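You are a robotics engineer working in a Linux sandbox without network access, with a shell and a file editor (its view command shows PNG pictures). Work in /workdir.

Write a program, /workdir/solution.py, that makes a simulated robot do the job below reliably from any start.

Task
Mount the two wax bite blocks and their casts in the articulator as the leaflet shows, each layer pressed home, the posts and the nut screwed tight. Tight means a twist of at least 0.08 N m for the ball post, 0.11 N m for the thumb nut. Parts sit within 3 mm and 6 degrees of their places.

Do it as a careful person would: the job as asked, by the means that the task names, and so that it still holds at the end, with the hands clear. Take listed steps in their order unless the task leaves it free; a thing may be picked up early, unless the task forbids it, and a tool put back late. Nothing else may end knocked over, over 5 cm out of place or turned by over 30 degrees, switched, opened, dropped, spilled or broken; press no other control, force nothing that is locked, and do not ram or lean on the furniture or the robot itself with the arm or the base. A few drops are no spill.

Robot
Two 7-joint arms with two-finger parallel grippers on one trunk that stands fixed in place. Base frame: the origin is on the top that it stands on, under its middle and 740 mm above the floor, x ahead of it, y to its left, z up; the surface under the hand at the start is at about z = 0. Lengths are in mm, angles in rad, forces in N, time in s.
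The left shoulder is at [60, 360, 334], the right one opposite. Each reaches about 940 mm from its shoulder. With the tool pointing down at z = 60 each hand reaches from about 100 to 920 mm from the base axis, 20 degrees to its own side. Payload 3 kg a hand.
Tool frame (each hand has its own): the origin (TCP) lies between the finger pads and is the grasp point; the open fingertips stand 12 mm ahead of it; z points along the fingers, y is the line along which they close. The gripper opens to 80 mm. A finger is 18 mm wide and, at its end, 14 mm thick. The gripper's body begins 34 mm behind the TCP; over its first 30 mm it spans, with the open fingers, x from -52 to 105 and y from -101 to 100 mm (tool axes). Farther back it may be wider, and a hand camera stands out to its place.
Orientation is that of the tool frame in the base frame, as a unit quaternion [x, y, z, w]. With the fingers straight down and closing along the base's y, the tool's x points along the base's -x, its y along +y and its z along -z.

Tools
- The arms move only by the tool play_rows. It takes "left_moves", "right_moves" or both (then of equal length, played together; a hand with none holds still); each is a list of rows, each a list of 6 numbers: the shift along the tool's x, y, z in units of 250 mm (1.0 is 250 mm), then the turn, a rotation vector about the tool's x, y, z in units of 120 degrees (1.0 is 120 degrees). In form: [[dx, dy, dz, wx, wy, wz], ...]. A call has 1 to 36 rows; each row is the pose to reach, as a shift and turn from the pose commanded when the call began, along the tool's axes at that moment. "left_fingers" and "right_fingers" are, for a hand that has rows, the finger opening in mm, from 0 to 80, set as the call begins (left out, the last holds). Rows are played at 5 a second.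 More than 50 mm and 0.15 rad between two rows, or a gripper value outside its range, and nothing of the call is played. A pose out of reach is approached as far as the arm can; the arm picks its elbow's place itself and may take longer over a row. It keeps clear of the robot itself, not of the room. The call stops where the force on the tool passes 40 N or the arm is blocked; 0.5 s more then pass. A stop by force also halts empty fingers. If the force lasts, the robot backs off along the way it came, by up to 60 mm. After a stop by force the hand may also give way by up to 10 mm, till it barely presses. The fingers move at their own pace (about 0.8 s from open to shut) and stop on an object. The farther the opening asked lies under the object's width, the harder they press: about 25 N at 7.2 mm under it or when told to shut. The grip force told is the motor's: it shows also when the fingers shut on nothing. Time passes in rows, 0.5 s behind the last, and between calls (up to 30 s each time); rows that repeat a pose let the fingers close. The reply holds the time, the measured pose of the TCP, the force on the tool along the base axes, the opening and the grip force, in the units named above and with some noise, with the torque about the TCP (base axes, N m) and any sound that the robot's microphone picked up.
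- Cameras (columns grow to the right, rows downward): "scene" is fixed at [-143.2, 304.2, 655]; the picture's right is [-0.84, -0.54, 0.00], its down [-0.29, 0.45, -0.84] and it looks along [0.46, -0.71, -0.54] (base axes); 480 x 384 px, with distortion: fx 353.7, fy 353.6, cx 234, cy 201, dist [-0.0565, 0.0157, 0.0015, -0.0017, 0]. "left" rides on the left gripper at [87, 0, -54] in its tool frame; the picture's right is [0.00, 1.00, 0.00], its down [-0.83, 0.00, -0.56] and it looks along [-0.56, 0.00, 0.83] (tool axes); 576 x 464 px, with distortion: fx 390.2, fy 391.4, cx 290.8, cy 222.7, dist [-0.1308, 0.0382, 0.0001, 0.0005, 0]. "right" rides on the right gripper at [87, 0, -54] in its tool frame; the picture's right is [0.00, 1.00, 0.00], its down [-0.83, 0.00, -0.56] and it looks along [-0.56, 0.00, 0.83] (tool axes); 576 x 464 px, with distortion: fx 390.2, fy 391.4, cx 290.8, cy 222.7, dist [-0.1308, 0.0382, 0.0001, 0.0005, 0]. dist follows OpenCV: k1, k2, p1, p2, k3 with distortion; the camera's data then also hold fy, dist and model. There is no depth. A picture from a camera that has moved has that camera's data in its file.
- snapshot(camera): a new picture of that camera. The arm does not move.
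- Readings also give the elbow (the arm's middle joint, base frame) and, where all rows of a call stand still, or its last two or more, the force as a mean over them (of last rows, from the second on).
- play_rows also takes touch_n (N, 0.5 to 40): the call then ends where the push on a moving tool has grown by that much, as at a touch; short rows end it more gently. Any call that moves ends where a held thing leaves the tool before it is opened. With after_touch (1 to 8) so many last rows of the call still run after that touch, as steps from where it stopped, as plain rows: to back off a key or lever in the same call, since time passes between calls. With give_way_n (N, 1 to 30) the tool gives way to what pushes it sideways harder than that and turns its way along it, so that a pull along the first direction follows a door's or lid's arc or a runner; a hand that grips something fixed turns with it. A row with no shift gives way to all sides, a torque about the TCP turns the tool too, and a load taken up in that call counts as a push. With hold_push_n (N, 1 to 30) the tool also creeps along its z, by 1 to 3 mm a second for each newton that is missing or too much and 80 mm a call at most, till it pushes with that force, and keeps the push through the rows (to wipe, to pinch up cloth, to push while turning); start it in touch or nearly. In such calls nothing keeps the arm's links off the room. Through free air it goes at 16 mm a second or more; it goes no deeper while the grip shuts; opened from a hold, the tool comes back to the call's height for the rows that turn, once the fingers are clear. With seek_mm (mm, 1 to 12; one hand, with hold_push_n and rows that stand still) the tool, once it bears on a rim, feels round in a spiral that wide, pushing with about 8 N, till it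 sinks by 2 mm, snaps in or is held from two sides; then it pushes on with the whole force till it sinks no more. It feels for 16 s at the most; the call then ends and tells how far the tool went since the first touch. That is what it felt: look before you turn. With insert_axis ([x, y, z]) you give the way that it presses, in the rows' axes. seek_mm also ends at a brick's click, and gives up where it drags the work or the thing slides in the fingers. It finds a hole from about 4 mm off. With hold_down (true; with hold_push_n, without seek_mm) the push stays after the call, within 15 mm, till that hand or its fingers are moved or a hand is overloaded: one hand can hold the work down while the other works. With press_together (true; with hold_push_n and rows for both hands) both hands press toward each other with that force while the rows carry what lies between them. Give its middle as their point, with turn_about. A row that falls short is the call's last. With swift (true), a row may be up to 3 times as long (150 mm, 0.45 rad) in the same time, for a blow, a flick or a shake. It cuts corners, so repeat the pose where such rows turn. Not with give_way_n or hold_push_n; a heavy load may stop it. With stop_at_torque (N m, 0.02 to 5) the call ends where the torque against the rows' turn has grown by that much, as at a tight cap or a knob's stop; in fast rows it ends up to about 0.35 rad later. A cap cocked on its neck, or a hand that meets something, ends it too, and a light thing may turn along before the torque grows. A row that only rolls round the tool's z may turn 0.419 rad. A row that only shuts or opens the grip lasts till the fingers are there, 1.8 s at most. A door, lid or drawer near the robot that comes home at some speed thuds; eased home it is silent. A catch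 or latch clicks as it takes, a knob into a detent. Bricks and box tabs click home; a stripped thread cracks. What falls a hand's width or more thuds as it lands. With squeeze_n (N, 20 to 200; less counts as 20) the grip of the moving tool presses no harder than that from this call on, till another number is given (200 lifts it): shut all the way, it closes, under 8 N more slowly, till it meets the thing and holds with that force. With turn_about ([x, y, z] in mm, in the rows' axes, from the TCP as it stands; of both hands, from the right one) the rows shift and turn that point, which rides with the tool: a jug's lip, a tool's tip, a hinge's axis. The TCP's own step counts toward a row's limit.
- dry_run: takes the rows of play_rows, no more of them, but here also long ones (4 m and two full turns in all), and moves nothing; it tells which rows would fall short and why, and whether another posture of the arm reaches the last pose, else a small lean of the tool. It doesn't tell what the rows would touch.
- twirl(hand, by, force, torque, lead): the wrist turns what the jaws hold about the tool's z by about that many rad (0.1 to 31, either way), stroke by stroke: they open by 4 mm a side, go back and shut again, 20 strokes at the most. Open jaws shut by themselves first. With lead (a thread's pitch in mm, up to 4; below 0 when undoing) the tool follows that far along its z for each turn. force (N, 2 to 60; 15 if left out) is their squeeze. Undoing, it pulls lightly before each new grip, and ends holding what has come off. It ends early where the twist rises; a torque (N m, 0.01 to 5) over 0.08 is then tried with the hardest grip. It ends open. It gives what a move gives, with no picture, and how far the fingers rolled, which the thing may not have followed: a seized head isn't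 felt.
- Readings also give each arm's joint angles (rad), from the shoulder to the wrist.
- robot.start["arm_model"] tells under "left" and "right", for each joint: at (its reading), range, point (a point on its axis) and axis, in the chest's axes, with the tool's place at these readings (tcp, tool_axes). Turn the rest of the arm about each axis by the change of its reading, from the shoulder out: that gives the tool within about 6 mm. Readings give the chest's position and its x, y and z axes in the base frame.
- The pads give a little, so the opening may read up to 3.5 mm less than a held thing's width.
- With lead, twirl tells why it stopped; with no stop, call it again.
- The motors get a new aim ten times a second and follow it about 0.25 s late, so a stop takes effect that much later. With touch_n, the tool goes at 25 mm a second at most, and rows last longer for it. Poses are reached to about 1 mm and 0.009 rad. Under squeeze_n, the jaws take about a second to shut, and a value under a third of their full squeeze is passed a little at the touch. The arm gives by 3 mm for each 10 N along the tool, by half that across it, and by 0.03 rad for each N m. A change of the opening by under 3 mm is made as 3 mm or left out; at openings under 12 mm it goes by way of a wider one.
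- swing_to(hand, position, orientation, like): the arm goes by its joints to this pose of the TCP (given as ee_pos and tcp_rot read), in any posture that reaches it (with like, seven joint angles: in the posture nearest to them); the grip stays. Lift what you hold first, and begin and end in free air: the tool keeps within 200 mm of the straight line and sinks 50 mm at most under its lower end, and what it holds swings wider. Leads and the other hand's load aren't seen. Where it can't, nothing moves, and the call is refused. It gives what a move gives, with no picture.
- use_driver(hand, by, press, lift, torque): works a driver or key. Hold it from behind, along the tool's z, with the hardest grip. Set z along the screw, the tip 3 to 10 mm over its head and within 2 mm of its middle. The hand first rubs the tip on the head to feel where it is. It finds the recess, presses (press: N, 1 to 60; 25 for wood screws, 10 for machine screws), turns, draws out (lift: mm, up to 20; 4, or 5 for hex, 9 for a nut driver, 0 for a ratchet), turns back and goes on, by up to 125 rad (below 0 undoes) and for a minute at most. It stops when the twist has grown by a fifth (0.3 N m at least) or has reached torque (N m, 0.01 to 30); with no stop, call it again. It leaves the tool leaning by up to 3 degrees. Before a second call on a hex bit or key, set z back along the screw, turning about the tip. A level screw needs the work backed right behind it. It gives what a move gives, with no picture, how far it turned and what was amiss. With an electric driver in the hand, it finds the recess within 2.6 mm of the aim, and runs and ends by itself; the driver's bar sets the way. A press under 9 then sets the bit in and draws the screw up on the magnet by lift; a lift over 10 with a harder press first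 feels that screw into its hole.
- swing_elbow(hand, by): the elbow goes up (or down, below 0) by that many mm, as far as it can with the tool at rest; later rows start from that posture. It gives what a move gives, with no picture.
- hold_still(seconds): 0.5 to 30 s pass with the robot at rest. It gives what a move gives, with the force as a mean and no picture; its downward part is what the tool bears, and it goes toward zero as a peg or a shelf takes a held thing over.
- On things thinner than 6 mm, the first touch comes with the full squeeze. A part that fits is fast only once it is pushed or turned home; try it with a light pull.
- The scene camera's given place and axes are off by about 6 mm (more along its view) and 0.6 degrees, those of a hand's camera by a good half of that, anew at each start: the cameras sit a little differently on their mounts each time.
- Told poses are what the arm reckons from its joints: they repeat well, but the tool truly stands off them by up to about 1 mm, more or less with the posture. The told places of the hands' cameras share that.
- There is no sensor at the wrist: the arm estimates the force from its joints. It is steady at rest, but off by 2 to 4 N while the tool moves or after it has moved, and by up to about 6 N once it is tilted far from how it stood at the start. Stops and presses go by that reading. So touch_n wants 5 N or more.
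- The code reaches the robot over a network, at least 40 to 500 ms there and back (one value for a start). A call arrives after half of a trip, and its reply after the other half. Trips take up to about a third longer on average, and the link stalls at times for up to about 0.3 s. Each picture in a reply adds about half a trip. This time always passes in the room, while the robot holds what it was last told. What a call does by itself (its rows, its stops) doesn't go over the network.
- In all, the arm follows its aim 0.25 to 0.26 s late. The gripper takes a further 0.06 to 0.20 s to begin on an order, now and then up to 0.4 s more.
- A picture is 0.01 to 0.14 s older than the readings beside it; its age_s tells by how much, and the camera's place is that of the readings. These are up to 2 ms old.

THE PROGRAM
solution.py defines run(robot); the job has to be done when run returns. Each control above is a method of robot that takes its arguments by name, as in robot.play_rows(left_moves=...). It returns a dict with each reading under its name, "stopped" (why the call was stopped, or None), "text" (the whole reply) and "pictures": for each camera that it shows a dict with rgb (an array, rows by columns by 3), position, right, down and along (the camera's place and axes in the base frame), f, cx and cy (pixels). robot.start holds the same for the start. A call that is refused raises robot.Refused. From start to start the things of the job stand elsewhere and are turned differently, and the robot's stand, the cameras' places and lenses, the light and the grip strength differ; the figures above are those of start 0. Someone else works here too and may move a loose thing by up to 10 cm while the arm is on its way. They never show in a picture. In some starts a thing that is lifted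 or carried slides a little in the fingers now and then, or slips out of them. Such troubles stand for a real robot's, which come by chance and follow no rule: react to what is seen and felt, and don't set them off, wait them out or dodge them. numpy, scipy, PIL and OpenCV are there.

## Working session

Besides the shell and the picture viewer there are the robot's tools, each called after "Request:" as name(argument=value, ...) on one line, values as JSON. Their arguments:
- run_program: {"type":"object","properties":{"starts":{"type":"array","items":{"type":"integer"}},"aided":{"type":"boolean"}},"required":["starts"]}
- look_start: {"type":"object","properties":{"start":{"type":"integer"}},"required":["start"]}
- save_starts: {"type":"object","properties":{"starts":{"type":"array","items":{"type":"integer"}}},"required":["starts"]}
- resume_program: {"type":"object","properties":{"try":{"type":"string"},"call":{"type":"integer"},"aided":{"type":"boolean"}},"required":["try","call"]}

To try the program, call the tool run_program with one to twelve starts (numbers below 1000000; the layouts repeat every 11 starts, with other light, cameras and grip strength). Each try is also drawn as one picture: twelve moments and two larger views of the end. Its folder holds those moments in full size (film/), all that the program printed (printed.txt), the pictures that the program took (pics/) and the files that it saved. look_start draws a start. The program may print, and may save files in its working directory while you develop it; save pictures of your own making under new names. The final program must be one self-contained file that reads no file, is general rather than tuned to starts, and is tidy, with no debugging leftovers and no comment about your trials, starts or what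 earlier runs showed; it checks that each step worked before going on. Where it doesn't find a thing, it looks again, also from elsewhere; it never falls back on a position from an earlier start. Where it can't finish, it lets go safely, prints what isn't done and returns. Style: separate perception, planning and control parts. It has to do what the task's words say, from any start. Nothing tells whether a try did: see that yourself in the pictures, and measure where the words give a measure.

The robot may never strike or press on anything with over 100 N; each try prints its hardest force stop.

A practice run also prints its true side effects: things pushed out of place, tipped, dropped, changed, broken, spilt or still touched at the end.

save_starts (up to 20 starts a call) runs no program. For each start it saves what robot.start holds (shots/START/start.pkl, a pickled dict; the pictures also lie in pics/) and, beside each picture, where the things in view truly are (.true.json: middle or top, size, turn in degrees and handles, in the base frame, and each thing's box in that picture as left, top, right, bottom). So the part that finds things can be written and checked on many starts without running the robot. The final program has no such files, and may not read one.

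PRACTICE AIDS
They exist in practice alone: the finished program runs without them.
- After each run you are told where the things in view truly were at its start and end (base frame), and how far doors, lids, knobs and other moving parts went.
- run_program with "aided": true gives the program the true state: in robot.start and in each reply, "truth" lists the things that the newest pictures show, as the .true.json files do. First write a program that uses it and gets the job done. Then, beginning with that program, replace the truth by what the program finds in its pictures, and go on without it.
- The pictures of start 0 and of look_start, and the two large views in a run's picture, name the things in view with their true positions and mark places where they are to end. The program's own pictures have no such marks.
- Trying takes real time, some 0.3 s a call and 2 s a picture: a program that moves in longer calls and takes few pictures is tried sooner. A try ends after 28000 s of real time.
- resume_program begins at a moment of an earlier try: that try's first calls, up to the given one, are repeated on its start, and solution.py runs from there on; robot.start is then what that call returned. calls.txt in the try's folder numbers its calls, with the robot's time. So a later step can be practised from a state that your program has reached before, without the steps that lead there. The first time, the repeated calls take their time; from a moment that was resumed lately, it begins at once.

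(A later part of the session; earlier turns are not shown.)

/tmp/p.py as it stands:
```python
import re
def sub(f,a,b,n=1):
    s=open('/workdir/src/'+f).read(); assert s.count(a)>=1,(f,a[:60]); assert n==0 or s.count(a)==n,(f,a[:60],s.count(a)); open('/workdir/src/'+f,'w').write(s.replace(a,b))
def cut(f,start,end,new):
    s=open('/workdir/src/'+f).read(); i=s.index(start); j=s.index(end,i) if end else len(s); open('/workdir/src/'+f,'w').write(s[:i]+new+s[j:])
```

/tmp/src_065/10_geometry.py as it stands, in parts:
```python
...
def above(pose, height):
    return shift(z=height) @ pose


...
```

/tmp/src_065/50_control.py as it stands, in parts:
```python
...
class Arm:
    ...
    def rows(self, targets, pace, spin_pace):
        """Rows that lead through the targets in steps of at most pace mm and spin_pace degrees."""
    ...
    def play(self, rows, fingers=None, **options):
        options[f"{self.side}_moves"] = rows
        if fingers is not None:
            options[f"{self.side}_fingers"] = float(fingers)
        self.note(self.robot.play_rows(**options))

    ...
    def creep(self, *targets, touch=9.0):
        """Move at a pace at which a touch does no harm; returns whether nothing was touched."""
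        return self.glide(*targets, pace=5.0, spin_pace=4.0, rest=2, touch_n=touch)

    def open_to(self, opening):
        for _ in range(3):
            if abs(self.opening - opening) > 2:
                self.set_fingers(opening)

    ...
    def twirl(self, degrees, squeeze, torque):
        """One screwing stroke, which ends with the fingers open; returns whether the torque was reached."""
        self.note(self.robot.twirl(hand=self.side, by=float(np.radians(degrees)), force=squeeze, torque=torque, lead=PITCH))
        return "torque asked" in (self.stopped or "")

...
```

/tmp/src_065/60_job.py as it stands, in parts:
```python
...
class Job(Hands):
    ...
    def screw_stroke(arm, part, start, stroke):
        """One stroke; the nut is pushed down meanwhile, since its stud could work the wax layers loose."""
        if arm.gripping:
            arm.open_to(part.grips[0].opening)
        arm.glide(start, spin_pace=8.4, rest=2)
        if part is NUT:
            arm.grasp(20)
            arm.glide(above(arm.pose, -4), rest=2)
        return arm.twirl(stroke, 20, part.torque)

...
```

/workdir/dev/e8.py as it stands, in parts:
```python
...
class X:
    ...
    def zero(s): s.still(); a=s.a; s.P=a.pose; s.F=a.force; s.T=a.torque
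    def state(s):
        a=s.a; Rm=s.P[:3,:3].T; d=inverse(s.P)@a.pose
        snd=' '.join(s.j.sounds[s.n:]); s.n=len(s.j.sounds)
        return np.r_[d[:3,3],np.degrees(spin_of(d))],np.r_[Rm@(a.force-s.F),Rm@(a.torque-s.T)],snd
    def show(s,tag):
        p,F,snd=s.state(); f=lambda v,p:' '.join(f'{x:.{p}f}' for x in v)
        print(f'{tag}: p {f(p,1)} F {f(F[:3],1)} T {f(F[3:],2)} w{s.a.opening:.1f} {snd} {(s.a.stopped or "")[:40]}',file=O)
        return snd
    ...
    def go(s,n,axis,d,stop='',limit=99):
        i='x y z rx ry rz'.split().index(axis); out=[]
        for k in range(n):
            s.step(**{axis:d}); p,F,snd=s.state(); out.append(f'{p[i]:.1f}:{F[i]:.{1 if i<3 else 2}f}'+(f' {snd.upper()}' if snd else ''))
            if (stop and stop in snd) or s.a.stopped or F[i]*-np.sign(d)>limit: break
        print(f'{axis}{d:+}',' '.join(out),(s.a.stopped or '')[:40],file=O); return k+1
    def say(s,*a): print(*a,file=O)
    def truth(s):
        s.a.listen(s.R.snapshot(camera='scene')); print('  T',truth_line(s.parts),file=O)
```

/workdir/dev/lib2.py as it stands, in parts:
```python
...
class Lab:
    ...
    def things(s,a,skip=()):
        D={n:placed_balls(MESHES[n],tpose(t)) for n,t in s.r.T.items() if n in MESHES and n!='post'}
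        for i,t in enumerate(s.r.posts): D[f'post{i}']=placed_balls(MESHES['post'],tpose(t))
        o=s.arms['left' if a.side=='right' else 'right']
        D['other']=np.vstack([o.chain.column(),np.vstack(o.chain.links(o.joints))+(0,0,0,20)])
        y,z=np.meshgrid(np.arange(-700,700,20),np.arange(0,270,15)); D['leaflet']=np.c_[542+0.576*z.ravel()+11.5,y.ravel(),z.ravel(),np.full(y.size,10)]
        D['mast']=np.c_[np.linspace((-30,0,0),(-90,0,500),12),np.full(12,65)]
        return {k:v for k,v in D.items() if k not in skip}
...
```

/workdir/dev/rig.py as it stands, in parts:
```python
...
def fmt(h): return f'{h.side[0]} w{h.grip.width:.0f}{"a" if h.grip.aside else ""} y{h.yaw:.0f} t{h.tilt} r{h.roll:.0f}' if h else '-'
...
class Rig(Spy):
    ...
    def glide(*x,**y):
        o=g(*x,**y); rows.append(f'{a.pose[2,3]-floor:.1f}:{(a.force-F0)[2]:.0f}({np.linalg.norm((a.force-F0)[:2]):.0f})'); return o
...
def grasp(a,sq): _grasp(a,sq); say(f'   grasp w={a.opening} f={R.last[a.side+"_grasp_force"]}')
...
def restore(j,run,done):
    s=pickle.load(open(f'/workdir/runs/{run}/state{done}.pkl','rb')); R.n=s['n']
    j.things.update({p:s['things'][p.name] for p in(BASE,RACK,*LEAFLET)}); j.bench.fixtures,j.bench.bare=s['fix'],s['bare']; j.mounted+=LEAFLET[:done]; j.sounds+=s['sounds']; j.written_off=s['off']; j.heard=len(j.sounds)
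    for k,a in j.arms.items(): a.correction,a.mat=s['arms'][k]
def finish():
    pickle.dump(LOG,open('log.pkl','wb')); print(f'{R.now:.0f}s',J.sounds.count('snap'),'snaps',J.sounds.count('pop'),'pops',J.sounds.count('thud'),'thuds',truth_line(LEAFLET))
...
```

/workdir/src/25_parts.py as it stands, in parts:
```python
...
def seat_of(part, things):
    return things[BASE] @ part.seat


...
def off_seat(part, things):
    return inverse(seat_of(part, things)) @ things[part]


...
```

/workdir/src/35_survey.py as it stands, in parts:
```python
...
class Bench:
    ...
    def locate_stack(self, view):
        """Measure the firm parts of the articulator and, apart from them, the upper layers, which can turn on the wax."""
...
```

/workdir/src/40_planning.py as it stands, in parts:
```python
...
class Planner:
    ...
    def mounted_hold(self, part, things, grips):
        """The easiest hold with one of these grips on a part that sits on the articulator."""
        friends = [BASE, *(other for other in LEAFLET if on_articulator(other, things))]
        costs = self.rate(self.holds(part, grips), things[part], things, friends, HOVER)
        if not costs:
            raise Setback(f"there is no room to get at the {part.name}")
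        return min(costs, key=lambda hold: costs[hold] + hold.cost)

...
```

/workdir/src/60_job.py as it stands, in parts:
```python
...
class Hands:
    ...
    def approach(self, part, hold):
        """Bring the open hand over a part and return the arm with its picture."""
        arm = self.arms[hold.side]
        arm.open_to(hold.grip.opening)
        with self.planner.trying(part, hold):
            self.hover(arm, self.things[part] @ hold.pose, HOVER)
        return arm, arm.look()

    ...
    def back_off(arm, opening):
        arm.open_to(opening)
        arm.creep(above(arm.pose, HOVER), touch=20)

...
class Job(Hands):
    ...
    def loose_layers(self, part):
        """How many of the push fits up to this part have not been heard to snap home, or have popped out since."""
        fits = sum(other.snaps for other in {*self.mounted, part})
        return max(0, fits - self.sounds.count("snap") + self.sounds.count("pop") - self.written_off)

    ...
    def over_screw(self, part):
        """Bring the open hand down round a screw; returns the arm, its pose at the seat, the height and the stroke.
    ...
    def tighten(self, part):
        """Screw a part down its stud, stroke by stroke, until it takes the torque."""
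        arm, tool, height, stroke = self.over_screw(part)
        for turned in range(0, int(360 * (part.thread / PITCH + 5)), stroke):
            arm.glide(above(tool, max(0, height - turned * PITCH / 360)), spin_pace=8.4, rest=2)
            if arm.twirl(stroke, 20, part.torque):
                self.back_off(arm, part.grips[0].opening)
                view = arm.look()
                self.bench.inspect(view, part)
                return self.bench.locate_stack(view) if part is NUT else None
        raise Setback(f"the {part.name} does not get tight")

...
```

```bash
cd /workdir; for r in 043_start57 043_start56 043_start55; do awk '/===== horseshoe bite/,/===== first/' runs/$r/trace.txt | grep -E '=====|heard|press over' | cut -c1-150; done; for r in 062 063 064 065; do echo "-- $r"; cut -c1-260 runs/${r}_start57/x.txt | head -24; done
```

```text
[89 168s] ===== horseshoe bite block
[109 202s]    ! heard: snap
[109 202s]    press over floor 7.7:-1(1) 6.9:-0(0) 5.8:0(2) 4.8:0(2) 4.1:4(3)
[113 208s] ===== palate bite block
[136 264s]    press over floor 7.2:0(1) 6.0:0(1) 5.0:0(1) 4.0:2(1) 3.1:2(1) 2.8:4(1) 2.7:7(2)
[158 304s]    ! heard: snap
[158 304s]    press over floor 8.0:-0(1) 6.3:-1(1) 5.2:-1(1) 4.6:-0(0) 3.3:1(2)
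[162 310s] ===== keyed cast
[185 351s]    ! heard: snap
[185 351s]    press over floor 8.2:1(0) 7.1:2(1) 5.7:2(1) 4.7:2(1) 4.4:5(2) 3.4:6(3)
[189 357s] ===== blue-topped plate
[217 407s]    press over floor 8.6:0(1) 7.4:0(1) 6.1:1(1) 4.8:1(1) 4.6:4(1) 4.6:6(0) 4.5:8(1) 4.5:11(0) 3.8:13(1) 3.8:16(2) 3.7:18(2) 3.7:21(4)
[237 443s]    ! heard: snap
[237 443s]    press over floor 15.4:0(1) 13.3:-1(1) 12.1:-2(1) 10.8:-2(2) 10.4:1(2) 10.3:4(2) 10.3:6(2) 9.8:10(2) 9.8:12(3) 9.7:13(2) 9.0:16(1)
[239 446s] ===== first ball post
[88 161s] ===== horseshoe bite block
[109 199s]    ! heard: snap
[109 199s]    press over floor 7.5:0(0) 6.3:0(1) 5.5:1(2) 4.3:1(2) 3.1:-0(2)
[113 205s] ===== palate bite block
[135 245s]    ! heard: snap, pop
[135 245s]    press over floor 7.6:0(0) 6.8:0(1) 5.5:1(1) 4.5:2(1) 2.9:2(1)
[137 248s]    ! heard: snap
[139 251s] ===== keyed cast
[161 289s]    ! heard: snap
[161 289s]    press over floor 7.6:0(1) 6.2:-0(1) 5.0:-0(1) 4.2:1(1) 4.0:3(1) 3.2:4(3)
[165 295s] ===== blue-topped plate
[192 337s]    ! heard: snap
[192 337s]    press over floor 7.6:1(1) 6.4:1(1) 5.3:1(2) 4.3:1(1) 4.2:4(1) 4.1:6(0) 4.0:9(1) 4.0:11(3) 3.9:13(3) 3.1:13(3)
[196 344s] ===== first ball post
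[119 227s] ===== horseshoe bite block
[141 263s]    ! heard: snap
[141 263s]    press over floor 8.6:-0(0) 7.0:-0(1) 5.9:-0(2) 5.1:-1(0) 3.6:-0(3)
[145 269s] ===== palate bite block
[168 311s]    ! heard: snap
[168 311s]    press over floor 8.3:-1(0) 6.5:-1(1) 5.4:-0(2) 4.7:-0(3) 3.7:-1(2) 2.6:0(2) 1.9:2(4)
[172 317s] ===== keyed cast
[195 356s]    ! heard: snap
[195 356s]    press over floor 8.0:1(1) 6.7:0(2) 5.4:0(2) 5.1:0(2) 4.3:1(1) 3.3:1(2)
[199 362s] ===== blue-topped plate
[224 404s]    ! heard: snap
[224 404s]    press over floor 7.7:-2(1) 6.3:-1(2) 4.8:0(0) 4.3:1(0) 4.3:3(0) 4.4:5(0) 4.3:10(1) 4.2:13(0) 3.1:14(2)
[228 410s] ===== first ball post
-- 062
z-0.7 0.0:0.0 -0.1:2.7 -0.1:2.9 -1.2:3.9 -1.9:5.3 -1.9:5.3 
up: p -0.7 -0.4 -43.3 0.0 0.0 0.0 F -0.1 1.2 5.6 T 0.36 -0.09 -0.01 w23.4  
  T whip 0,-0,-0 y0 | horc -1,0,-0 y0 | horb -1,-0,-0 y-4 | palb -1,-0,43 y-4
aside: p -43.1 165.2 -43.4 0.0 0.0 0.0 F -0.7 0.2 4.0 T 0.35 -0.33 -0.03 w23.4  
down: p -41.2 165.5 74.0 0.0 0.0 0.0 F 0.5 0.8 3.6 T 0.44 -0.22 0.03 w23.4  stopped in row 25 (left hand): the force
open: p -42.1 166.0 74.2 0.0 0.0 0.0 F 0.7 1.1 1.3 T 0.44 -0.28 -0.05 w50.6  
grasp horb: p 3.6 -20.4 83.2 -0.3 0.6 35.9 F 1.7 -0.1 2.2 T 0.44 -0.49 0.53 w10.2  
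z-0.6 -1.3:-0.3 POP -1.3:-0.4 -2.2:0.0 -2.2:0.1 -3.2:-0.7 -3.1:-0.6 -4.3:-0.7 -5.0:-1.0 
  T whip 0,-0,-0 y0 | horc -1,0,-0 y0 | horb 0,-1,4 y1 | palb -170,-18,-74 y-4
dropped: p 87.3 -22.5 -95.0 0.1 -0.1 -0.8 F -0.9 0.5 -2.0 T -0.26 0.34 -0.79 w28.2 thud 
z+1 1.3:-0.1 2.1:0.6 2.1:-1.6 2.1:-3.8 2.2:-6.1 2.2:-8.4 2.2:-10.7 2.2:-13.1 2.2:-15.4 2.3:-17.7 2.3:-20.1 2.3:-22.4 2.3:-25.0 2.3:-27.2 
  T whip 0,-0,-0 y0 | horc 0,-0,-0 y1 | horb 22,-93,-56 y36 t7 | palb -170,-18,-74 y-4
z-2 2.0:-22.5 2.0:-18.0 1.9:-13.2 1.9:-8.6 1.9:-3.9 1.8:0.6 0.5:0.4 -1.8:1.1 
  T whip 0,-0,-0 y0 | horc 0,-0,-0 y1 | horb 22,-93,-56 y35 t7 | palb -170,-18,-74 y-4
-- 063
z-0.7 -0.6:1.7 -1.4:1.0 -2.0:4.1 -2.1:4.0 -3.0:3.7 -3.8:3.5 -4.8:3.5 -5.5:3.8 
up: p -0.7 -0.4 -45.1 -0.0 -0.0 -0.1 F 0.0 -0.9 4.9 T -0.20 -0.01 -0.01 w23.4  
  T horc 0,-0,-0 y1 | horb -0,1,44 y-3 t1 | palb -0,1,45 y-3 t1 | keyc 0,1,45 y-3 t1 | blup 0,1,44 y-3 t1
aside: p -16.6 170.1 -45.8 -0.0 -0.0 -0.1 F -0.3 -0.9 4.0 T -0.34 0.03 -0.04 w23.4  
down: p -16.2 170.5 53.0 -0.0 -0.0 -0.1 F -0.7 -1.4 2.2 T -0.20 -0.08 -0.34 w23.4  stopped in row 22 (left hand): the force
open: p -16.1 170.6 53.0 -0.0 -0.0 -0.1 F -0.7 -1.7 -0.6 T -0.19 -0.12 -0.34 w50.6  
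{'name': 'thumb nut', 'centre': [244.0, 0.0, 90.0], 'size': [26.0, 26.0, 15.0], 'yaw': 169.0, 'tilt': 0, 'foot_top_z': [83.0, 98.0]}
on nut: p -15.9 170.5 42.7 -0.0 -0.0 -0.1 F 0.2 -0.2 -0.8 T -0.00 -0.09 -0.02 w8.3  stopped in row 6 (left hand): the force 
z+1 0.1:-3.0 0.1:-6.1 0.0:-8.9 0.1:-11.4 0.1:-14.9 0.1:-17.1 0.2:-20.0 0.0:-22.7 0.0:-25.6 0.0:-27.7 0.2:-30.9 
z-2 0.2:-25.4 0.1:-19.7 0.1:-14.6 -0.1:-9.0 -0.1:-3.8 -1.0:-0.5 -2.9:-0.9 -5.0:-0.3 
left: p -0.6 -0.3 -139.7 0.0 0.0 0.0 F -1.9 1.1 -0.2 T 0.11 0.24 -0.21 w8.3  
grasp horb: p 16.7 -190.7 34.4 0.0 0.7 26.0 F -0.4 -1.4 -0.1 T -0.09 0.05 -0.03 w0.0  
z-0.6 -1.2:0.5 -1.1:0.5 -1.9:0.3 -1.9:0.3 -3.0:-0.3 -3.9:0.1 -3.9:0.1 -5.1:-0.2 
  T horc 0,-0,-0 y1 | horb -169,-15,-54 y-3 | palb -169,-15,-53 y-3 | keyc -169,-15,-53 y-3 | blup -169,-15,-54 y-3
-- 064
z-0.7 -0.6:1.7 -1.4:1.0 -2.0:4.1 -2.1:4.0 
  T horc 0,-0,-0 y1 | horb -0,-0,1 y-3 | palb -0,-0,2 y-3 | keyc 0,1,2 y-3 | blup 0,-0,1 y-3 | topa 1,-1,1 y1
z+0.6 -2.1:3.9 -1.6:3.7 -1.6:3.6 -1.1:1.4 -0.8:0.8 -0.2:-2.8 SNAP 
  T horc 0,-0,-0 y1 | horb -0,-0,-0 y-2 | palb -0,-0,-0 y-3 | keyc 0,1,-0 y-3 | blup 0,1,-1 y-3 | topa 1,0,-1 y1
open: p -0.3 -0.4 0.8 -0.0 -0.0 -0.1 F -0.2 -0.6 -1.3 T -0.22 -0.04 -0.06 w36.5  
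wait: p -0.3 -0.3 0.8 -0.0 -0.0 -0.1 F -0.2 -0.5 -1.3 T -0.23 -0.04 -0.06 w36.5  
  T horc 0,-0,-0 y1 | horb -0,-0,-0 y-2 | palb -0,-0,-0 y-3 | keyc 0,1,-0 y-3 | blup 0,1,-1 y-3 | topa 1,0,-1 y1
-- 065
  upper 0.0 -0.1 -0.0 0.3 0.2 -3.0 s0.68 0.80 n203 sd 0.06 0.11 0.14 0.23 0.23 0.34 base yaw -89.0 nut yaw 169.0
  upper 0.2 0.1 -0.8 0.5 0.1 -3.2 s0.59 0.80 n230 sd 0.05 0.10 0.10 0.18 0.17 0.30 base yaw -89.0 nut yaw 169.0
  upper 0.0 0.5 -1.0 0.6 0.1 -3.2 s0.72 0.73 n298 sd 0.03 0.08 0.06 0.12 0.11 0.28 base yaw -89.0 nut yaw 169.0
grasp: p 0.0 0.0 0.0 0.0 0.0 0.0 F 0.1 -0.0 -0.2 T -0.01 -0.01 -0.01 w69.1  
  T horc 0,-0,-0 y1 | horb -0,1,-1 y-3 | palb -0,1,-0 y-3 t1 | keyc 0,1,-0 y-3 t1 | blup 0,-0,-1 y-3 t1 | topa 1,0,-2 y1 t1 | thun 0,-0,-1 t1
z-0.7 0.0:-0.1 -0.0:2.7 -1.7:1.8 -1.8:2.4 
  T horc 0,-0,-0 y1 | horb -0,-0,1 y-3 | palb -0,-0,1 y-3 | keyc 0,1,1 y-3 | blup 0,-0,0 y-3 | topa 1,-1,0 y1 | thun 0,-0,0
rz-1 -0.3:0.23 -1.4:0.40 
  T horc 0,-0,0 y0 | horb -0,-0,1 y-2 | palb -0,-0,1 y-3 | keyc 0,1,1 y-3 | blup 1,1,2 y-3 | topa 2,0,0 y2 | thun 1,1,2
  upper 0.8 0.7 0.5 0.2 0.4 -2.7 s0.64 0.72 n310 sd 0.03 0.08 0.06 0.12 0.10 0.28 base yaw -88.0 nut yaw 170.0
rz-1 -1.9:0.51 -2.9:0.63 
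  T horc -1,0,0 y0 | horb -0,-0,1 y-3 | palb -0,-0,2 y-3 | keyc 0,-0,2 y-3 | blup 0,-0,2 y-3 | topa 1,-1,0 y1 | thun 0,-0,2
  upper 3.1 2.7 0.8 0.1 0.5 -0.3 s0.37 0.65 n317 sd 0.03 0.08 0.06 0.12 0.10 0.29 base yaw -86.0 nut yaw 172.0
rz-1 -4.1:0.54 -5.0:0.56 
  T horc 0,-0,0 y0 | horb 1,-0,1 y-3 | palb 1,-0,2 y-3 | keyc 0,-0,2 y-3 | blup 2,-0,2 y-3 | topa 2,0,0 y1 | thun 2,-0,2
  upper 4.8 -0.2 1.8 -0.2 0.1 1.8 s0.21 0.61 n320 sd 0.03 0.09 0.06 0.12 0.10 0.30 base yaw -84.0 nut yaw 174.0
z+0.6 -1.9:3.0 -1.7:2.4 -1.3:-0.2 -1.1:0.5 -0.9:-0.7 -0.5:-1.2 -0.4:-3.5 -0.4:-3.3 -0.3:-6.1 -0.3:-6.3 -0.5:-9.2 SNAP 
  T horc 0,-0,0 y0 | horb -0,-1,0 y-2 | palb 1,-0,0 y-3 | keyc 1,-0,-0 y-3 | blup 2,-0,-0 y-3 | topa 2,0,-0 y1 | thun 2,-0,-0
open: p 0.4 -0.6 -0.6 -0.1 -0.1 -5.4 F -0.2 1.4 1.2 T -0.01 0.07 -0.04 w80.0  
  T horc 0,-0,0 y0 | horb -0,-1,0 y-2 | palb 1,-0,0 y-3 | keyc 1,-0,-0 y-3 | blup 1,-0,-0 y-3 | topa 2,0,-0 y1 | thun 2,-0,-0
  upper 1.9 0.0 -0.0 0.2 -0.7 3.3 s0.18 0.61 n315 sd 0.03 0.08 0.06 0.13 0.10 0.31 base yaw -84.0 nut yaw 174.0
```

```bash
cd /workdir; cat > /tmp/e.py <<'E'
import sys; sys.path.insert(0,'/tmp')
from p import *
f='60_job.py'
sub(f,'''            arm.glide(above(tool, max(0, height - turned * PITCH / 360)), spin_pace=8.4, rest=2)
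''','''            if arm.gripping:
                arm.open_to(part.grips[0].opening)
            arm.glide(above(tool, max(0, height - turned * PITCH / 360)), spin_pace=8.4, rest=2)
''')
E
python /tmp/e.py; cat > solution.py <<'E'
import sys; sys.path.insert(0,'/workdir/dev')
from e8 import *
def run(robot):
    x=X(robot,'left',LEAFLET[2:6]+LEAFLET[9:10]); a=x.a; R=x.R; j=x.j; b=j.bench; restore(j,'043_start57',10); x.n=len(j.sounds)
    j.things[NUT]=above(seat_of(NUT,j.things),5.5); a.glide(above(a.pose,50)); turned=0
    for cycle in range(4):
        arm,tool,height,stroke=j.over_screw(NUT)
        for k in range(5):
            if a.gripping: a.open_to(40)
            a.glide(above(tool,5.5-turned/360),spin_pace=8.4,rest=2); a.twirl(stroke,20,.165); turned+=stroke
            if j.loose_layers(NUT): break
        x.say('CYCLE',cycle,'strokes',k+1,'loose',j.loose_layers(NUT)); x.n=len(j.sounds)
        j.back_off(a,40)
        hold=j.planner.mounted_hold(TOP_PLATE,j.things,[ASTRIDE_TOP_ARM]); _,v=j.approach(TOP_PLATE,hold); seen=b.locate_stack(v)
        x.say('  ',fmt(hold),show(off_seat(TOP_PLATE,j.things)))
        a.creep(above(seen@hold.pose,20),seen@hold.pose); x.zero(); a.grasp(200); x.show('grasp'); x.truth(); h=0
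        for lift in (2.8,4.2,5.6,7):
            a.glide(above(a.pose,lift-h),pace=.7,rest=2); h=lift; x.show(f'lift {lift}'); x.truth()
            n=x.go(int((lift+3)/.6),'z',.6,'snap',9); h-=.6*n
            if not j.loose_layers(NUT): break
        x.show('end'); j.back_off(a,80); x.show('off'); x.truth()
    finish()
E
```

```text
(no output)
```

Request:
resume_program(try="043_start57", call=486, aided=true)

```text
start 57: the program ran to its end; ended at 1595 s after 278 calls; force stops 0; side effects: none; picture: runs/067_start57/film.png
truly, at the start (base frame, mm): articulator base middle [259.0, -172.0, 12.0], turned -89.0 degrees; articulator top arm middle [475.0, -162.0, 9.0], turned 0.0 degrees; incisal pin middle [359.0, -383.0, 69.0], turned -85.0 degrees; white-topped mounting plate middle [151.0, -41.0, 13.0], turned -83.0 degrees; horseshoe master cast middle [329.0, -13.0, 14.0], turned -83.0 degrees; horseshoe bite block middle [450.0, -10.0, 10.0], turned -72.0 degrees; palate bite block middle [179.0, -301.0, 10.0], turned -105.0 degrees; keyed master cast middle [315.0, -300.0, 13.0], turned -74.0 degrees; blue-topped mounting plate middle [469.0, -296.0, 19.0], turned -90.0 degrees; ball post middle [252.0, -393.0, 64.0], turned 95.0 degrees; ball post middle [307.0, -387.0, 64.0], turned 95.0 degrees; incisal table middle [250.0, 11.0, 7.0], turned 70.0 degrees; thumb nut middle [364.0, 63.0, 8.0], turned 88.0 degrees; orange towel middle [251.0, -583.0, 18.0], its own corners [[272.0, -569.0, 3.0], [321.0, -685.0, 12.0], [185.0, -613.0, 6.0], [235.0, -440.0, 3.0]], 34% lying open; bite leaflet middle [648.0, -182.0, 133.0], turned -89.0 degrees; post holder middle [307.0, -387.0, 17.0], turned -85.0 degrees
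truly, at the end (base frame, mm): articulator base middle [258.0, -170.0, 12.0], turned -89.0 degrees; articulator top arm middle [261.0, -170.0, 128.0], turned -89.0 degrees; incisal pin middle [358.0, -383.0, 69.0], turned -85.0 degrees; white-topped mounting plate middle [263.0, -170.0, 26.0], turned -89.0 degrees; horseshoe master cast middle [262.0, -170.0, 47.0], turned -88.0 degrees; horseshoe bite block middle [257.0, -168.0, 63.0], turned -93.0 degrees; palate bite block middle [257.0, -168.0, 84.0], turned -94.0 degrees; keyed master cast middle [262.0, -169.0, 100.0], turned -93.0 degrees; blue-topped mounting plate middle [263.0, -169.0, 127.0], turned -93.0 degrees; ball post middle [329.0, -218.0, 71.0], turned -2.0 degrees; ball post middle [326.0, -118.0, 71.0], turned -14.0 degrees; incisal table middle [195.0, -171.0, 21.0], turned 1.0 degrees; thumb nut middle [263.0, -169.0, 149.0], turned 131.0 degrees; post holder middle [307.0, -387.0, 17.0], turned -85.0 degrees; blue stone cast middle [244.0, 130.0, 11.0], turned -95.0 degrees; waxed lower denture middle [340.0, 130.0, 11.0], turned -84.0 degrees
1595s 8 snaps 2 pops 0 thuds whip 0,-0,-0 y0 | horc 0,-0,-0 y1 | horb -2,-0,-1 y-4 | palb -2,-0,-0 y-5 | keyc -1,0,-0 y-4 | blup -1,0,-1 y-4 | posp -1,1,-0 | posp -1,-0,-0 | inct -0,-0,1 | topa 0,0,-1 y0 | thun -1,0,4 | incp 215,159,-20 t3
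```

```bash
cd /workdir; cut -c1-260 runs/067_start57/x.txt
```

```text
CYCLE 0 strokes 1 loose 1
   l w70 y90 t0 r0 [-0.7  0.4 -0.2 -0.3  0. ]
grasp: p 0.0 -0.0 0.1 0.0 0.0 0.0 F -0.0 0.2 -0.2 T 0.02 -0.01 -0.01 w69.1 snap 
  T horb -1,-0,-1 y1 | palb -1,-0,-0 y0 | keyc -1,1,-0 y0 | blup -1,1,-1 y0 | topa 0,0,-1 y0
lift 2.8: p 0.1 0.1 0.0 0.1 0.0 0.0 F -0.5 -1.3 8.8 T 0.06 -0.02 -0.01 w69.1  
  T horb -1,-0,-1 y1 | palb -1,-0,-0 y0 | keyc -1,1,-0 y0 | blup -1,0,-1 y0 | topa 0,0,-1 y0
z+0.6 0.0:6.5 0.0:6.3 0.0:2.1 0.0:0.0 0.0:-0.1 0.1:-2.4 0.1:-2.6 0.1:-4.8 0.1:-7.1 
end: p 0.0 -0.2 0.1 0.0 0.0 0.0 F 0.9 2.5 -7.1 T -0.09 0.04 -0.01 w69.1  
off: p 0.2 0.5 -47.2 0.0 0.0 0.0 F 1.0 0.9 -1.4 T 0.14 -0.37 -0.16 w80.0  
  T horb -1,-0,-1 y1 | palb -1,-0,-0 y0 | keyc -1,1,-0 y0 | blup -1,1,-1 y0 | topa 0,0,-1 y0
CYCLE 1 strokes 3 loose 1
   l w70 y90 t0 r0 [-0.1  0.6 -0.1 -2.6  0. ]
grasp: p 0.0 0.0 0.0 0.0 0.0 0.0 F -0.1 0.0 -0.1 T 0.01 -0.00 -0.00 w69.1  
  T horb -1,1,-1 y-2 | palb -0,1,-0 y-2 | keyc 0,1,-0 y-2 | blup 0,1,-1 y-2 | topa 0,0,-1 y0
lift 2.8: p 0.3 0.2 -1.6 0.1 -0.0 -0.0 F 0.6 -1.1 3.5 T -0.00 -0.06 -0.06 w69.1  
  T horb -1,-0,1 y-2 | palb -1,-0,2 y-2 | keyc -1,1,2 y-2 | blup 0,1,1 y-2 | topa 0,0,1 y0
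z+0.6 -1.6:3.5 -1.4:1.8 -1.1:1.8 -0.0:0.7 -0.0:0.6 0.0:-1.8 0.0:-1.8 0.0:-3.8 0.0:-6.0 
lift 4.2: p 0.1 -0.0 -3.2 0.0 0.0 0.0 F -0.6 -2.3 4.6 T -0.20 -0.04 0.02 w69.1  
  T horb -1,-0,2 y-2 | palb -1,-0,3 y-2 | keyc 0,1,3 y-2 | blup 0,1,2 y-2 | topa 0,0,2 y0
z+0.6 -3.2:4.6 -1.9:4.8 -1.7:4.0 -1.4:2.9 -1.1:2.9 -0.1:4.6 -0.1:2.0 -0.1:-0.8 -0.1:-0.7 -0.1:-3.0 -0.1:-3.0 -0.1:-5.3 
lift 5.6: p -0.0 0.1 -4.4 0.0 0.0 0.0 F -0.2 -0.4 5.7 T -0.06 -0.11 -0.04 w69.1  
  T horb -1,-0,3 y-2 | palb -1,-0,4 y-2 | keyc 0,1,5 y-2 | blup 0,1,4 y-2 | topa 0,0,3 y0
z+0.6 -3.9:6.0 -3.9:5.9 -2.6:5.4 -2.6:5.4 -1.6:3.7 -1.3:2.3 -1.3:2.3 -0.2:2.9 -0.1:0.5 -0.1:0.2 -0.1:-2.5 -0.1:-4.7 -0.1:-4.7 -0.1:-6.9 
lift 7: p -0.2 0.2 -5.8 0.0 0.0 0.0 F 0.0 -0.5 4.4 T -0.12 -0.14 0.02 w69.1  
  T horb -1,-0,5 y-2 | palb -1,-0,5 y-2 | keyc 0,1,6 y-2 | blup 0,1,5 y-2 | topa 0,0,5 y0
z+0.6 -5.8:4.5 -4.6:4.1 -4.5:4.1 -3.5:3.7 -3.5:3.7 -2.1:3.4 -2.1:3.4 -1.6:1.1 -1.3:0.2 -0.1:2.5 -0.0:0.4 -0.0:-0.4 -0.0:-2.9 -0.0:-2.9 -0.0:-5.2 0.0:-7.4 
end: p 0.1 -0.2 0.0 -0.1 -0.1 0.0 F 1.6 1.5 -7.4 T -0.20 -0.19 0.16 w69.1  
off: p -0.5 0.3 -47.2 -0.0 -0.1 0.0 F -1.6 -1.5 1.1 T -0.02 0.05 0.27 w80.0  
  T horb -1,-0,-1 y-2 | palb -1,-0,-0 y-3 | keyc 0,1,-0 y-2 | blup 0,1,-1 y-2 | topa 1,0,-1 y0
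CYCLE 2 strokes 1 loose 1
   l w70 y90 t0 r0 [ 0.2 -0.4 -0.2 -4.2  0. ]
grasp: p -0.0 -0.1 -0.0 -0.0 -0.1 -0.0 F 0.2 0.1 -0.3 T 0.02 -0.02 0.02 w69.1  
  T horb -1,-0,-1 y-4 | palb -1,-0,-0 y-4 | keyc -1,0,-0 y-4 | blup -1,0,-1 y-4 | topa 0,0,-1 y0
lift 2.8: p 0.2 -0.3 -2.0 0.1 -0.0 -0.0 F -0.5 -1.3 4.0 T -0.01 -0.05 -0.10 w69.1  
  T horb -1,-0,1 y-4 | palb -1,-0,2 y-4 | keyc -1,0,2 y-4 | blup -1,0,1 y-4 | topa 0,0,1 y0
z+0.6 -2.1:4.0 -1.7:1.9 -0.3:3.3 -0.3:1.8 -0.3:1.5 -0.2:0.8 -0.2:-1.8 -0.2:-4.0 -0.2:-3.9 
lift 4.2: p -0.0 -0.2 -3.2 0.1 -0.0 -0.0 F -1.4 -0.9 5.2 T 0.12 0.11 0.04 w69.1  
  T horb -1,-0,2 y-4 | palb -1,-0,3 y-4 | keyc -1,0,3 y-4 | blup -1,0,2 y-4 | topa 0,0,2 y0
z+0.6 -3.2:5.2 -1.9:4.0 -1.9:4.0 -1.5:1.9 -1.4:1.4 -0.3:3.6 -0.2:1.3 -0.1:0.2 -0.1:-2.2 -0.1:-2.2 -0.1:-4.4 -0.1:-6.6 
lift 5.6: p -0.2 -0.1 -4.4 0.0 0.0 0.0 F -0.6 -0.6 4.9 T 0.16 0.03 -0.17 w69.1  
  T horb -1,-0,3 y-4 | palb -1,-0,4 y-4 | keyc -1,0,5 y-4 | blup -1,0,4 y-4 | topa 0,0,3 y0
z+0.6 -4.4:5.0 -3.2:4.0 -3.2:4.1 -2.2:3.5 -2.2:3.5 -1.8:1.5 -1.8:1.4 -0.3:3.8 -0.2:1.6 -0.1:1.4 -0.1:-1.5 -0.1:-1.5 -0.1:-3.7 -0.1:-3.6 
lift 7: p 0.2 0.1 -6.0 0.0 0.0 0.0 F -0.5 0.4 5.4 T 0.21 0.17 -0.08 w69.1  
  T horb -1,-1,5 y-4 | palb -1,-0,6 y-4 | keyc -1,0,6 y-4 | blup -1,0,5 y-4 | topa 0,0,5 y0
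z+0.6 -6.0:5.4 -4.6:4.9 -4.6:4.9 -3.6:4.3 -3.4:4.2 -2.4:3.7 -2.4:3.7 -1.7:2.6 -1.7:2.5 -1.4:1.7 -0.1:3.0 -0.1:0.8 -0.0:-2.1 -0.0:-2.1 -0.0:-4.3 -0.0:-4.3 
end: p -0.2 -0.6 -0.0 -0.0 -0.1 -0.0 F -0.6 0.0 -4.3 T 0.06 0.38 0.01 w69.1  
off: p -0.3 0.3 -47.2 -0.0 -0.1 -0.0 F -0.5 -2.2 1.0 T -0.01 0.12 -0.13 w80.0  
  T horb -1,-0,-1 y-4 | palb -1,-0,-0 y-4 | keyc 0,-0,-0 y-4 | blup 0,-0,-1 y-4 | topa 1,0,-1 y0
CYCLE 3 strokes 1 loose 1
   l w70 y90 t0 r0 [-0.1 -0.1 -0.  -4.5  0. ]
grasp: p -0.1 -0.1 0.1 0.1 -0.5 -0.0 F 0.6 0.7 0.6 T 0.10 0.03 0.04 w69.1  
  T horb -2,-0,-1 y-4 | palb -2,-0,-0 y-5 | keyc -1,0,-0 y-4 | blup -1,0,-1 y-4 | topa 0,0,-1 y0
lift 2.8: p -0.1 -0.3 -1.6 0.3 -0.5 -0.0 F 0.3 -0.9 3.8 T 0.10 0.03 -0.06 w69.1  
  T horb -2,-0,1 y-4 | palb -2,-0,1 y-5 | keyc -1,0,2 y-4 | blup -1,0,1 y-4 | topa 0,0,1 y0
z+0.6 -1.3:1.6 -1.2:1.6 -1.0:1.6 -0.0:0.6 -0.0:0.8 -0.0:-1.9 -0.0:-2.0 -0.0:-4.1 -0.0:-6.3 
lift 4.2: p -0.7 -0.1 -2.6 0.2 -0.2 -0.0 F 0.6 -1.2 5.5 T 0.10 0.08 -0.08 w69.1  
  T horb -1,-0,1 y-4 | palb -1,-0,2 y-5 | keyc -1,1,3 y-4 | blup -1,1,2 y-4 | topa 0,0,2 y0
z+0.6 -2.6:5.5 -1.5:4.0 -1.5:4.0 -1.3:2.1 -1.2:2.0 0.2:2.6 0.2:2.2 0.2:-0.3 0.2:-0.3 -0.0:-2.5 -0.0:-2.5 -0.0:-4.7 
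lift 5.6: p -0.2 -0.4 -3.8 0.1 -0.3 -0.0 F 0.1 -1.3 5.7 T 0.06 0.23 -0.01 w69.1  
  T horb -1,-0,3 y-4 | palb -1,-0,4 y-5 | keyc -1,0,4 y-4 | blup -1,0,3 y-4 | topa 0,0,3 y0
z+0.6 -3.8:5.7 -2.6:4.9 -2.6:4.9 -1.7:4.4 -1.7:4.4 -1.3:2.4 -0.9:2.1 0.1:3.7 0.1:1.2 0.2:1.0 0.2:-1.8 0.2:-4.1 0.2:-4.0 0.2:-5.6 
lift 7: p -0.1 -0.1 -5.4 0.1 -0.3 -0.0 F -0.0 -0.1 5.2 T -0.08 0.13 -0.01 w69.1  
  T horb -2,-0,4 y-4 | palb -2,-0,5 y-5 | keyc -1,0,6 y-4 | blup -1,0,5 y-4 | topa 0,0,4 y0
z+0.6 -5.3:5.3 -4.1:5.1 -4.1:5.2 -3.1:5.0 -3.1:5.0 -1.9:5.0 -2.0:5.0 -1.5:1.9 -1.2:1.4 -1.2:1.3 0.0:0.2 0.0:0.3 0.1:-2.2 0.1:-4.6 0.1:-4.5 0.1:-6.7 
end: p -0.5 -0.1 0.1 -0.0 -0.5 -0.0 F 0.7 1.8 -6.7 T 0.03 0.21 -0.02 w69.1  
off: p -0.8 0.4 -47.4 0.1 -0.6 -0.0 F 1.1 0.6 3.4 T 0.12 0.10 -0.25 w80.0  
  T horb -2,-0,-1 y-4 | palb -2,-0,-0 y-5 | keyc -1,0,-0 y-4 | blup -1,0,-1 y-4 | topa 0,0,-1 y0
```

```bash
cd /workdir; cat > solution.py <<'E'
import sys; sys.path.insert(0,'/workdir/dev')
from e8 import *
def run(robot):
    x=X(robot,'left',LEAFLET[1:6]); a=x.a; R=x.R; j=x.j; b=j.bench; restore(j,'043_start57',10); x.n=len(j.sounds)
    j.things[NUT]=above(seat_of(NUT,j.things),5.5); a.glide(above(a.pose,50)); turned=0
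    arm,tool,height,stroke=j.over_screw(NUT)
    for k in range(6):
        if a.gripping: a.open_to(40)
        a.glide(above(tool,5.5-turned/360),spin_pace=8.4,rest=2); a.twirl(stroke,20,.165); turned+=stroke
        if j.loose_layers(NUT) and k>=2: break
    x.say('strokes',k+1,j.sounds[x.n:]); x.n=len(j.sounds)
    j.back_off(a,40)
    hold=j.planner.mounted_hold(TOP_PLATE,j.things,[ASTRIDE_TOP_ARM]); _,v=j.approach(TOP_PLATE,hold); seen=b.locate_stack(v)
    x.say('  ',fmt(hold),show(off_seat(TOP_PLATE,j.things)))
    a.creep(above(seen@hold.pose,20),seen@hold.pose); x.zero(); a.grasp(200); x.show('grasp'); x.truth()
    cmd=np.zeros(3)
    def to(p,n=1,rest=2):
        nonlocal cmd
        d=np.array(p)-cmd; rows=[[*(d*(i+1)/n/250),0,0,0] for i in range(n)]; a.play([list(map(float,r)) for r in rows+rows[-1:]*rest]); cmd=np.array(p,float)
        q,F,snd=x.state(); return q,F,snd
    last=(0,0)
    for dx,dy in [(0,0),(1.2,0),(-1.2,0),(0,1.2),(0,-1.2),(1.2,1.2),(-1.2,-1.2),(1.2,-1.2),(-1.2,1.2),(2.4,0),(-2.4,0),(0,0)]:
        q,F,snd=to((*last,-5.5),4,1); out=[f'up {q[2]:.1f}:{F[2]:.0f} {snd.upper()}']
        q,F,snd=to((dx,dy,-3.3),2); last=(dx,dy); out.append(f'at {q[0]:.1f},{q[1]:.1f},{q[2]:.1f}:{F[2]:.0f} {snd.upper()}|')
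        for z in (-2.2,-1.1,0,1.1,2.2,3.3):
            q,F,snd=to((dx,dy,z),1,2); out.append(f'{q[2]:.1f}:{F[2]:.1f}({F[0]:.0f},{F[1]:.0f}) {snd.upper()}')
            if 'snap' in snd: break
        x.say(dx,dy,' '.join(out))
        if 'snap' in snd or 'POP' in out[0]: x.truth()
    finish()
E
```

```text
(no output)
```

Request:
resume_program(try="043_start57", call=486, aided=true)

```text
start 57: the program ran to its end; ended at 1330 s after 119 calls; force stops 0; side effects: ar up plate is still touched; picture: runs/068_start57/film.png
truly, at the start (base frame, mm): articulator base middle [259.0, -172.0, 12.0], turned -89.0 degrees; articulator top arm middle [475.0, -162.0, 9.0], turned 0.0 degrees; incisal pin middle [359.0, -383.0, 69.0], turned -85.0 degrees; white-topped mounting plate middle [151.0, -41.0, 13.0], turned -83.0 degrees; horseshoe master cast middle [329.0, -13.0, 14.0], turned -83.0 degrees; horseshoe bite block middle [450.0, -10.0, 10.0], turned -72.0 degrees; palate bite block middle [179.0, -301.0, 10.0], turned -105.0 degrees; keyed master cast middle [315.0, -300.0, 13.0], turned -74.0 degrees; blue-topped mounting plate middle [469.0, -296.0, 19.0], turned -90.0 degrees; ball post middle [252.0, -393.0, 64.0], turned 95.0 degrees; ball post middle [307.0, -387.0, 64.0], turned 95.0 degrees; incisal table middle [250.0, 11.0, 7.0], turned 70.0 degrees; thumb nut middle [364.0, 63.0, 8.0], turned 88.0 degrees; orange towel middle [251.0, -583.0, 18.0], its own corners [[272.0, -569.0, 3.0], [321.0, -685.0, 12.0], [185.0, -613.0, 6.0], [235.0, -440.0, 3.0]], 34% lying open; bite leaflet middle [648.0, -182.0, 133.0], turned -89.0 degrees; post holder middle [307.0, -387.0, 17.0], turned -85.0 degrees
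truly, at the end (base frame, mm): articulator base middle [258.0, -170.0, 12.0], turned -89.0 degrees; articulator top arm middle [261.0, -170.0, 128.0], turned -89.0 degrees; incisal pin middle [358.0, -383.0, 69.0], turned -85.0 degrees; white-topped mounting plate middle [263.0, -170.0, 26.0], turned -89.0 degrees; horseshoe master cast middle [262.0, -170.0, 47.0], turned -88.0 degrees; horseshoe bite block middle [257.0, -169.0, 64.0], turned -91.0 degrees; palate bite block middle [257.0, -169.0, 84.0], turned -92.0 degrees; keyed master cast middle [263.0, -169.0, 100.0], turned -92.0 degrees; blue-topped mounting plate middle [264.0, -169.0, 127.0], turned -92.0 degrees; ball post middle [329.0, -218.0, 71.0], turned -2.0 degrees; ball post middle [326.0, -118.0, 71.0], turned -14.0 degrees; incisal table middle [195.0, -171.0, 21.0], turned 1.0 degrees; thumb nut middle [264.0, -170.0, 149.0], turned 10.0 degrees; post holder middle [307.0, -387.0, 17.0], turned -85.0 degrees; blue stone cast middle [244.0, 130.0, 11.0], turned -95.0 degrees; waxed lower denture middle [340.0, 130.0, 11.0], turned -84.0 degrees
1330s 7 snaps 1 pops 0 thuds whip 0,-0,-0 y0 | horc 0,-0,-0 y1 | horb -1,-0,-1 y-2 t1 | palb -1,-0,-0 y-3 t1 | keyc -1,1,-0 y-3 t1 | blup -1,1,-1 y-3 t1 | posp -1,1,-0 | posp -1,-0,-0 | inct -0,-0,1 | topa 0,0,0 y0 | thun 0,1,5 t1 | incp 215,159,-20 t3
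```

```bash
cd /workdir; cut -c1-260 runs/068_start57/x.txt
```

```text
strokes 3 ['pop']
   l w70 y90 t0 r0 [ 0.   0.1 -0.4 -2.9  0. ]
grasp: p -0.0 -0.1 -0.1 0.0 0.0 -0.1 F 0.2 0.1 -0.5 T 0.03 -0.01 0.00 w69.1  
  T horc 0,-0,-0 y1 | horb -1,-0,-1 y-2 | palb -1,-0,-0 y-3 | keyc 0,1,-0 y-3 | blup 0,-0,-1 y-3
0 0 up -4.8:5  at -0.2,0.5,-2.2:5 | -1.8:2.8(1,0)  -0.3:4.1(0,-1)  -0.2:1.3(0,-0)  -0.2:-1.6(1,0)  -0.1:-3.8(1,1)  -0.1:-6.0(1,2) 
1.2 0 up -4.3:6  at 1.0,-0.0,-1.9:4 | -1.6:1.6(-1,-0)  -1.2:1.4(-1,-0)  -0.2:0.5(-1,-0)  -0.2:-2.0(-0,0)  -0.1:-4.2(-0,1)  -0.1:-6.4(0,2) 
-1.2 0 up -3.8:5  at -0.9,0.2,-2.4:6 | -1.8:4.9(-1,-0)  -1.3:3.0(-1,-1)  -0.1:2.2(-1,1)  -0.1:-1.2(1,2)  0.0:-3.1(0,3)  0.0:-4.9(1,1) 
0 1.2 up -3.8:6  at 0.2,1.2,-2.3:7 | -1.9:3.9(-1,0)  -1.4:3.6(-1,-0)  -0.4:1.6(1,1)  -0.4:-0.6(1,1)  -0.3:-2.7(1,2)  -0.3:-5.0(2,3) 
0 -1.2 up -4.2:5  at 0.2,-0.4,-2.4:5 | -1.8:4.0(1,0)  -1.3:3.2(1,0)  -0.2:1.6(1,1)  -0.2:-0.7(1,1)  -0.1:-2.9(2,1)  -0.1:-5.1(2,2) 
1.2 1.2 up -4.4:6  at 1.0,0.9,-1.9:6 | -1.6:3.9(-1,1)  -1.5:3.4(-1,0)  -0.5:2.0(-1,1)  -0.5:-0.6(-0,2)  -0.4:-2.8(0,3)  -0.4:-5.0(0,4) 
-1.2 -1.2 up -3.6:6  at -1.3,-0.6,-2.2:4 | -1.9:2.4(1,1)  -1.5:1.0(1,1)  -0.2:0.3(0,0)  -0.2:-2.4(0,1)  -0.1:-4.6(1,2)  -0.1:-6.8(1,3) 
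1.2 -1.2 up -4.0:5  at 0.5,-0.5,-2.8:5 | -1.8:4.3(-2,2)  -1.5:2.8(-1,2)  -0.1:1.7(1,1)  -0.1:-1.0(1,1)  0.0:-3.2(2,2)  0.0:-5.4(2,3) 
-1.2 1.2 up -3.5:6  at -1.0,1.3,-2.1:6 | -1.7:3.9(1,-2)  -1.6:2.9(0,-2)  -0.3:1.9(1,0)  -0.3:-0.4(2,-1)  -0.3:-2.4(2,-0)  -0.2:-4.7(2,1) 
2.4 0 up -4.0:5  at 1.3,0.1,-2.5:4 | -2.0:3.0(-1,-2)  -1.8:2.3(-1,-2)  -0.2:2.3(-2,-0)  -0.2:-1.1(-1,4)  -0.2:-2.9(0,3)  -0.1:-5.1(0,4) 
-2.4 0 up -3.2:6  at -1.6,0.1,-2.1:5 | -1.8:2.9(4,0)  -1.2:1.4(5,1)  -0.3:1.6(6,1)  -0.3:-0.3(6,1)  -0.2:-2.5(6,2)  -0.2:-4.7(7,3) 
0 0 up -4.3:5  at -0.4,0.2,-2.2:5 | -1.6:3.4(1,0)  -1.3:1.9(0,0)  -0.3:1.1(0,0)  -0.2:-1.8(1,0)  -0.2:-4.0(1,1)  -0.2:-6.2(1,2) 
```

```bash
cd /workdir; for r in 043_start57 043_start56 043_start53; do echo "== $r"; awk '/tighten thumb nut/,/===== incisal pin/' runs/$r/trace.txt | grep -E 'heard|press over|rock_home|push_home' | sed -E 's/rock_home.*->/rock/; s/press over floor//; s/fingers rolled.*//; s/([0-9.-]+:-?[0-9]+)\(([0-9]+)\)/\1/g; s/ +/ /g' | cut -c1-150 | head -34; done
```

```text
== 043_start57
[492 1150s] ! heard: pop | 
[506 1171s] 2.6:2 2.6:7 2.6:8 2.5:13 2.5:15 2.5:17 2.4:19 1.1:19 0.8:21 0.8:24
[510 1178s] ! heard: snap
[511 1179s] ! heard: pop
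[512 1181s] rock 40
[525 1208s] ! heard: snap
[525 1208s] 2.1:3 2.1:5 2.1:8 2.1:10 2.4:15
[527 1212s] rock 0
[529 1217s] ! heard: pop
[543 1244s] ! heard: snap
[543 1244s] 2.6:2 2.6:5 2.6:9 2.5:11 2.5:15 2.5:16 2.6:20
[545 1248s] ! heard: pop
[545 1248s] rock 0
[561 1280s] ! heard: snap
[561 1280s] 2.9:2 2.9:7 2.9:9 2.8:13 2.8:15 2.8:19 2.9:20
[562 1282s] ! heard: pop
[563 1284s] rock 0
[579 1316s] ! heard: snap
[579 1316s] 2.2:2 2.2:7 2.2:9 2.1:13 2.0:15 2.0:16 2.2:20
[581 1320s] ! heard: pop
[581 1320s] rock 0
[597 1352s] ! heard: snap
[597 1352s] 3.0:5 2.9:7 2.9:9 2.8:12 2.4:15 2.3:18 2.5:20
[598 1354s] ! heard: pop
[599 1356s] rock 0
[616 1390s] ! heard: snap
[616 1390s] 2.2:2 2.2:7 2.2:9 2.1:13 2.1:15 2.0:19 1.9:20 2.0:23
[618 1394s] rock 0
[620 1400s] ! heard: pop
[631 1422s] ! heard: snap
[631 1422s] 2.9:3 2.9:7 2.9:9 3.2:14
[633 1425s] rock 0
[635 1431s] ! heard: pop
[637 1434s] ! heard: snap
== 043_start56
[442 1012s] ! heard: pop, pop
[443 1019s] ! heard: snap | 
[455 1036s] 2.9:4 2.9:7 2.8:9 2.8:13 2.8:14 2.7:18 2.7:20 2.6:24
[465 1052s] rock 80
[482 1081s] 2.5:2 2.5:5 2.5:10 2.5:11 2.4:16 2.4:18 2.4:22 2.4:24
[490 1093s] ! heard: pop
[491 1094s] ! heard: snap
[492 1097s] rock 80
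[508 1125s] ! heard: snap
[508 1125s] 3.2:5 3.0:6 3.0:12 2.9:14 2.9:17 2.7:20 2.9:23
[509 1127s] ! heard: pop
[510 1129s] rock 0
[526 1158s] 2.5:3 2.5:5 2.4:9 2.4:12 1.4:16 1.4:18 1.4:22 1.3:24
[529 1163s] ! heard: snap
[531 1167s] ! heard: pop
[531 1167s] rock 30
[533 1171s] ! heard: pop, snap
[547 1196s] 3.1:3 3.0:8 3.0:9 3.0:14 3.0:17 2.9:21 2.9:24
[549 1199s] ! heard: pop
[550 1201s] ! heard: pop, snap, snap
[557 1212s] rock 80
[573 1240s] 2.7:2 2.7:8 2.6:10 2.6:15 2.6:17 2.5:21 2.5:24
[583 1256s] rock 80
[599 1284s] 2.4:3 2.4:8 2.3:10 2.3:12 2.3:17 2.3:19 2.2:23
[606 1295s] ! heard: pop, pop | stopped in row 4 (left hand): the force on the tool passed its limit at 40 N (the readings are from after the stop); t
[607 1296s] ! heard: snap, snap
[609 1299s] ! heard: snap
[609 1299s] rock 80
[618 1321s] ! heard: pop
[630 1344s] 3.2:3 3.2:7 3.2:11 3.1:15 3.1:17 3.0:22 2.9:24
[640 1359s] rock 80
[649 1381s] ! heard: pop
[650 1388s] ! heard: snap | 
[689 1502s] ! heard: pop
== 043_start53
[526 1120s] ! heard: pop
[527 1127s] ! heard: snap | 
[661 1517s] ! heard: snap
[667 1536s] ! heard: pop, pop
[668 1548s] ! heard: snap | 
```

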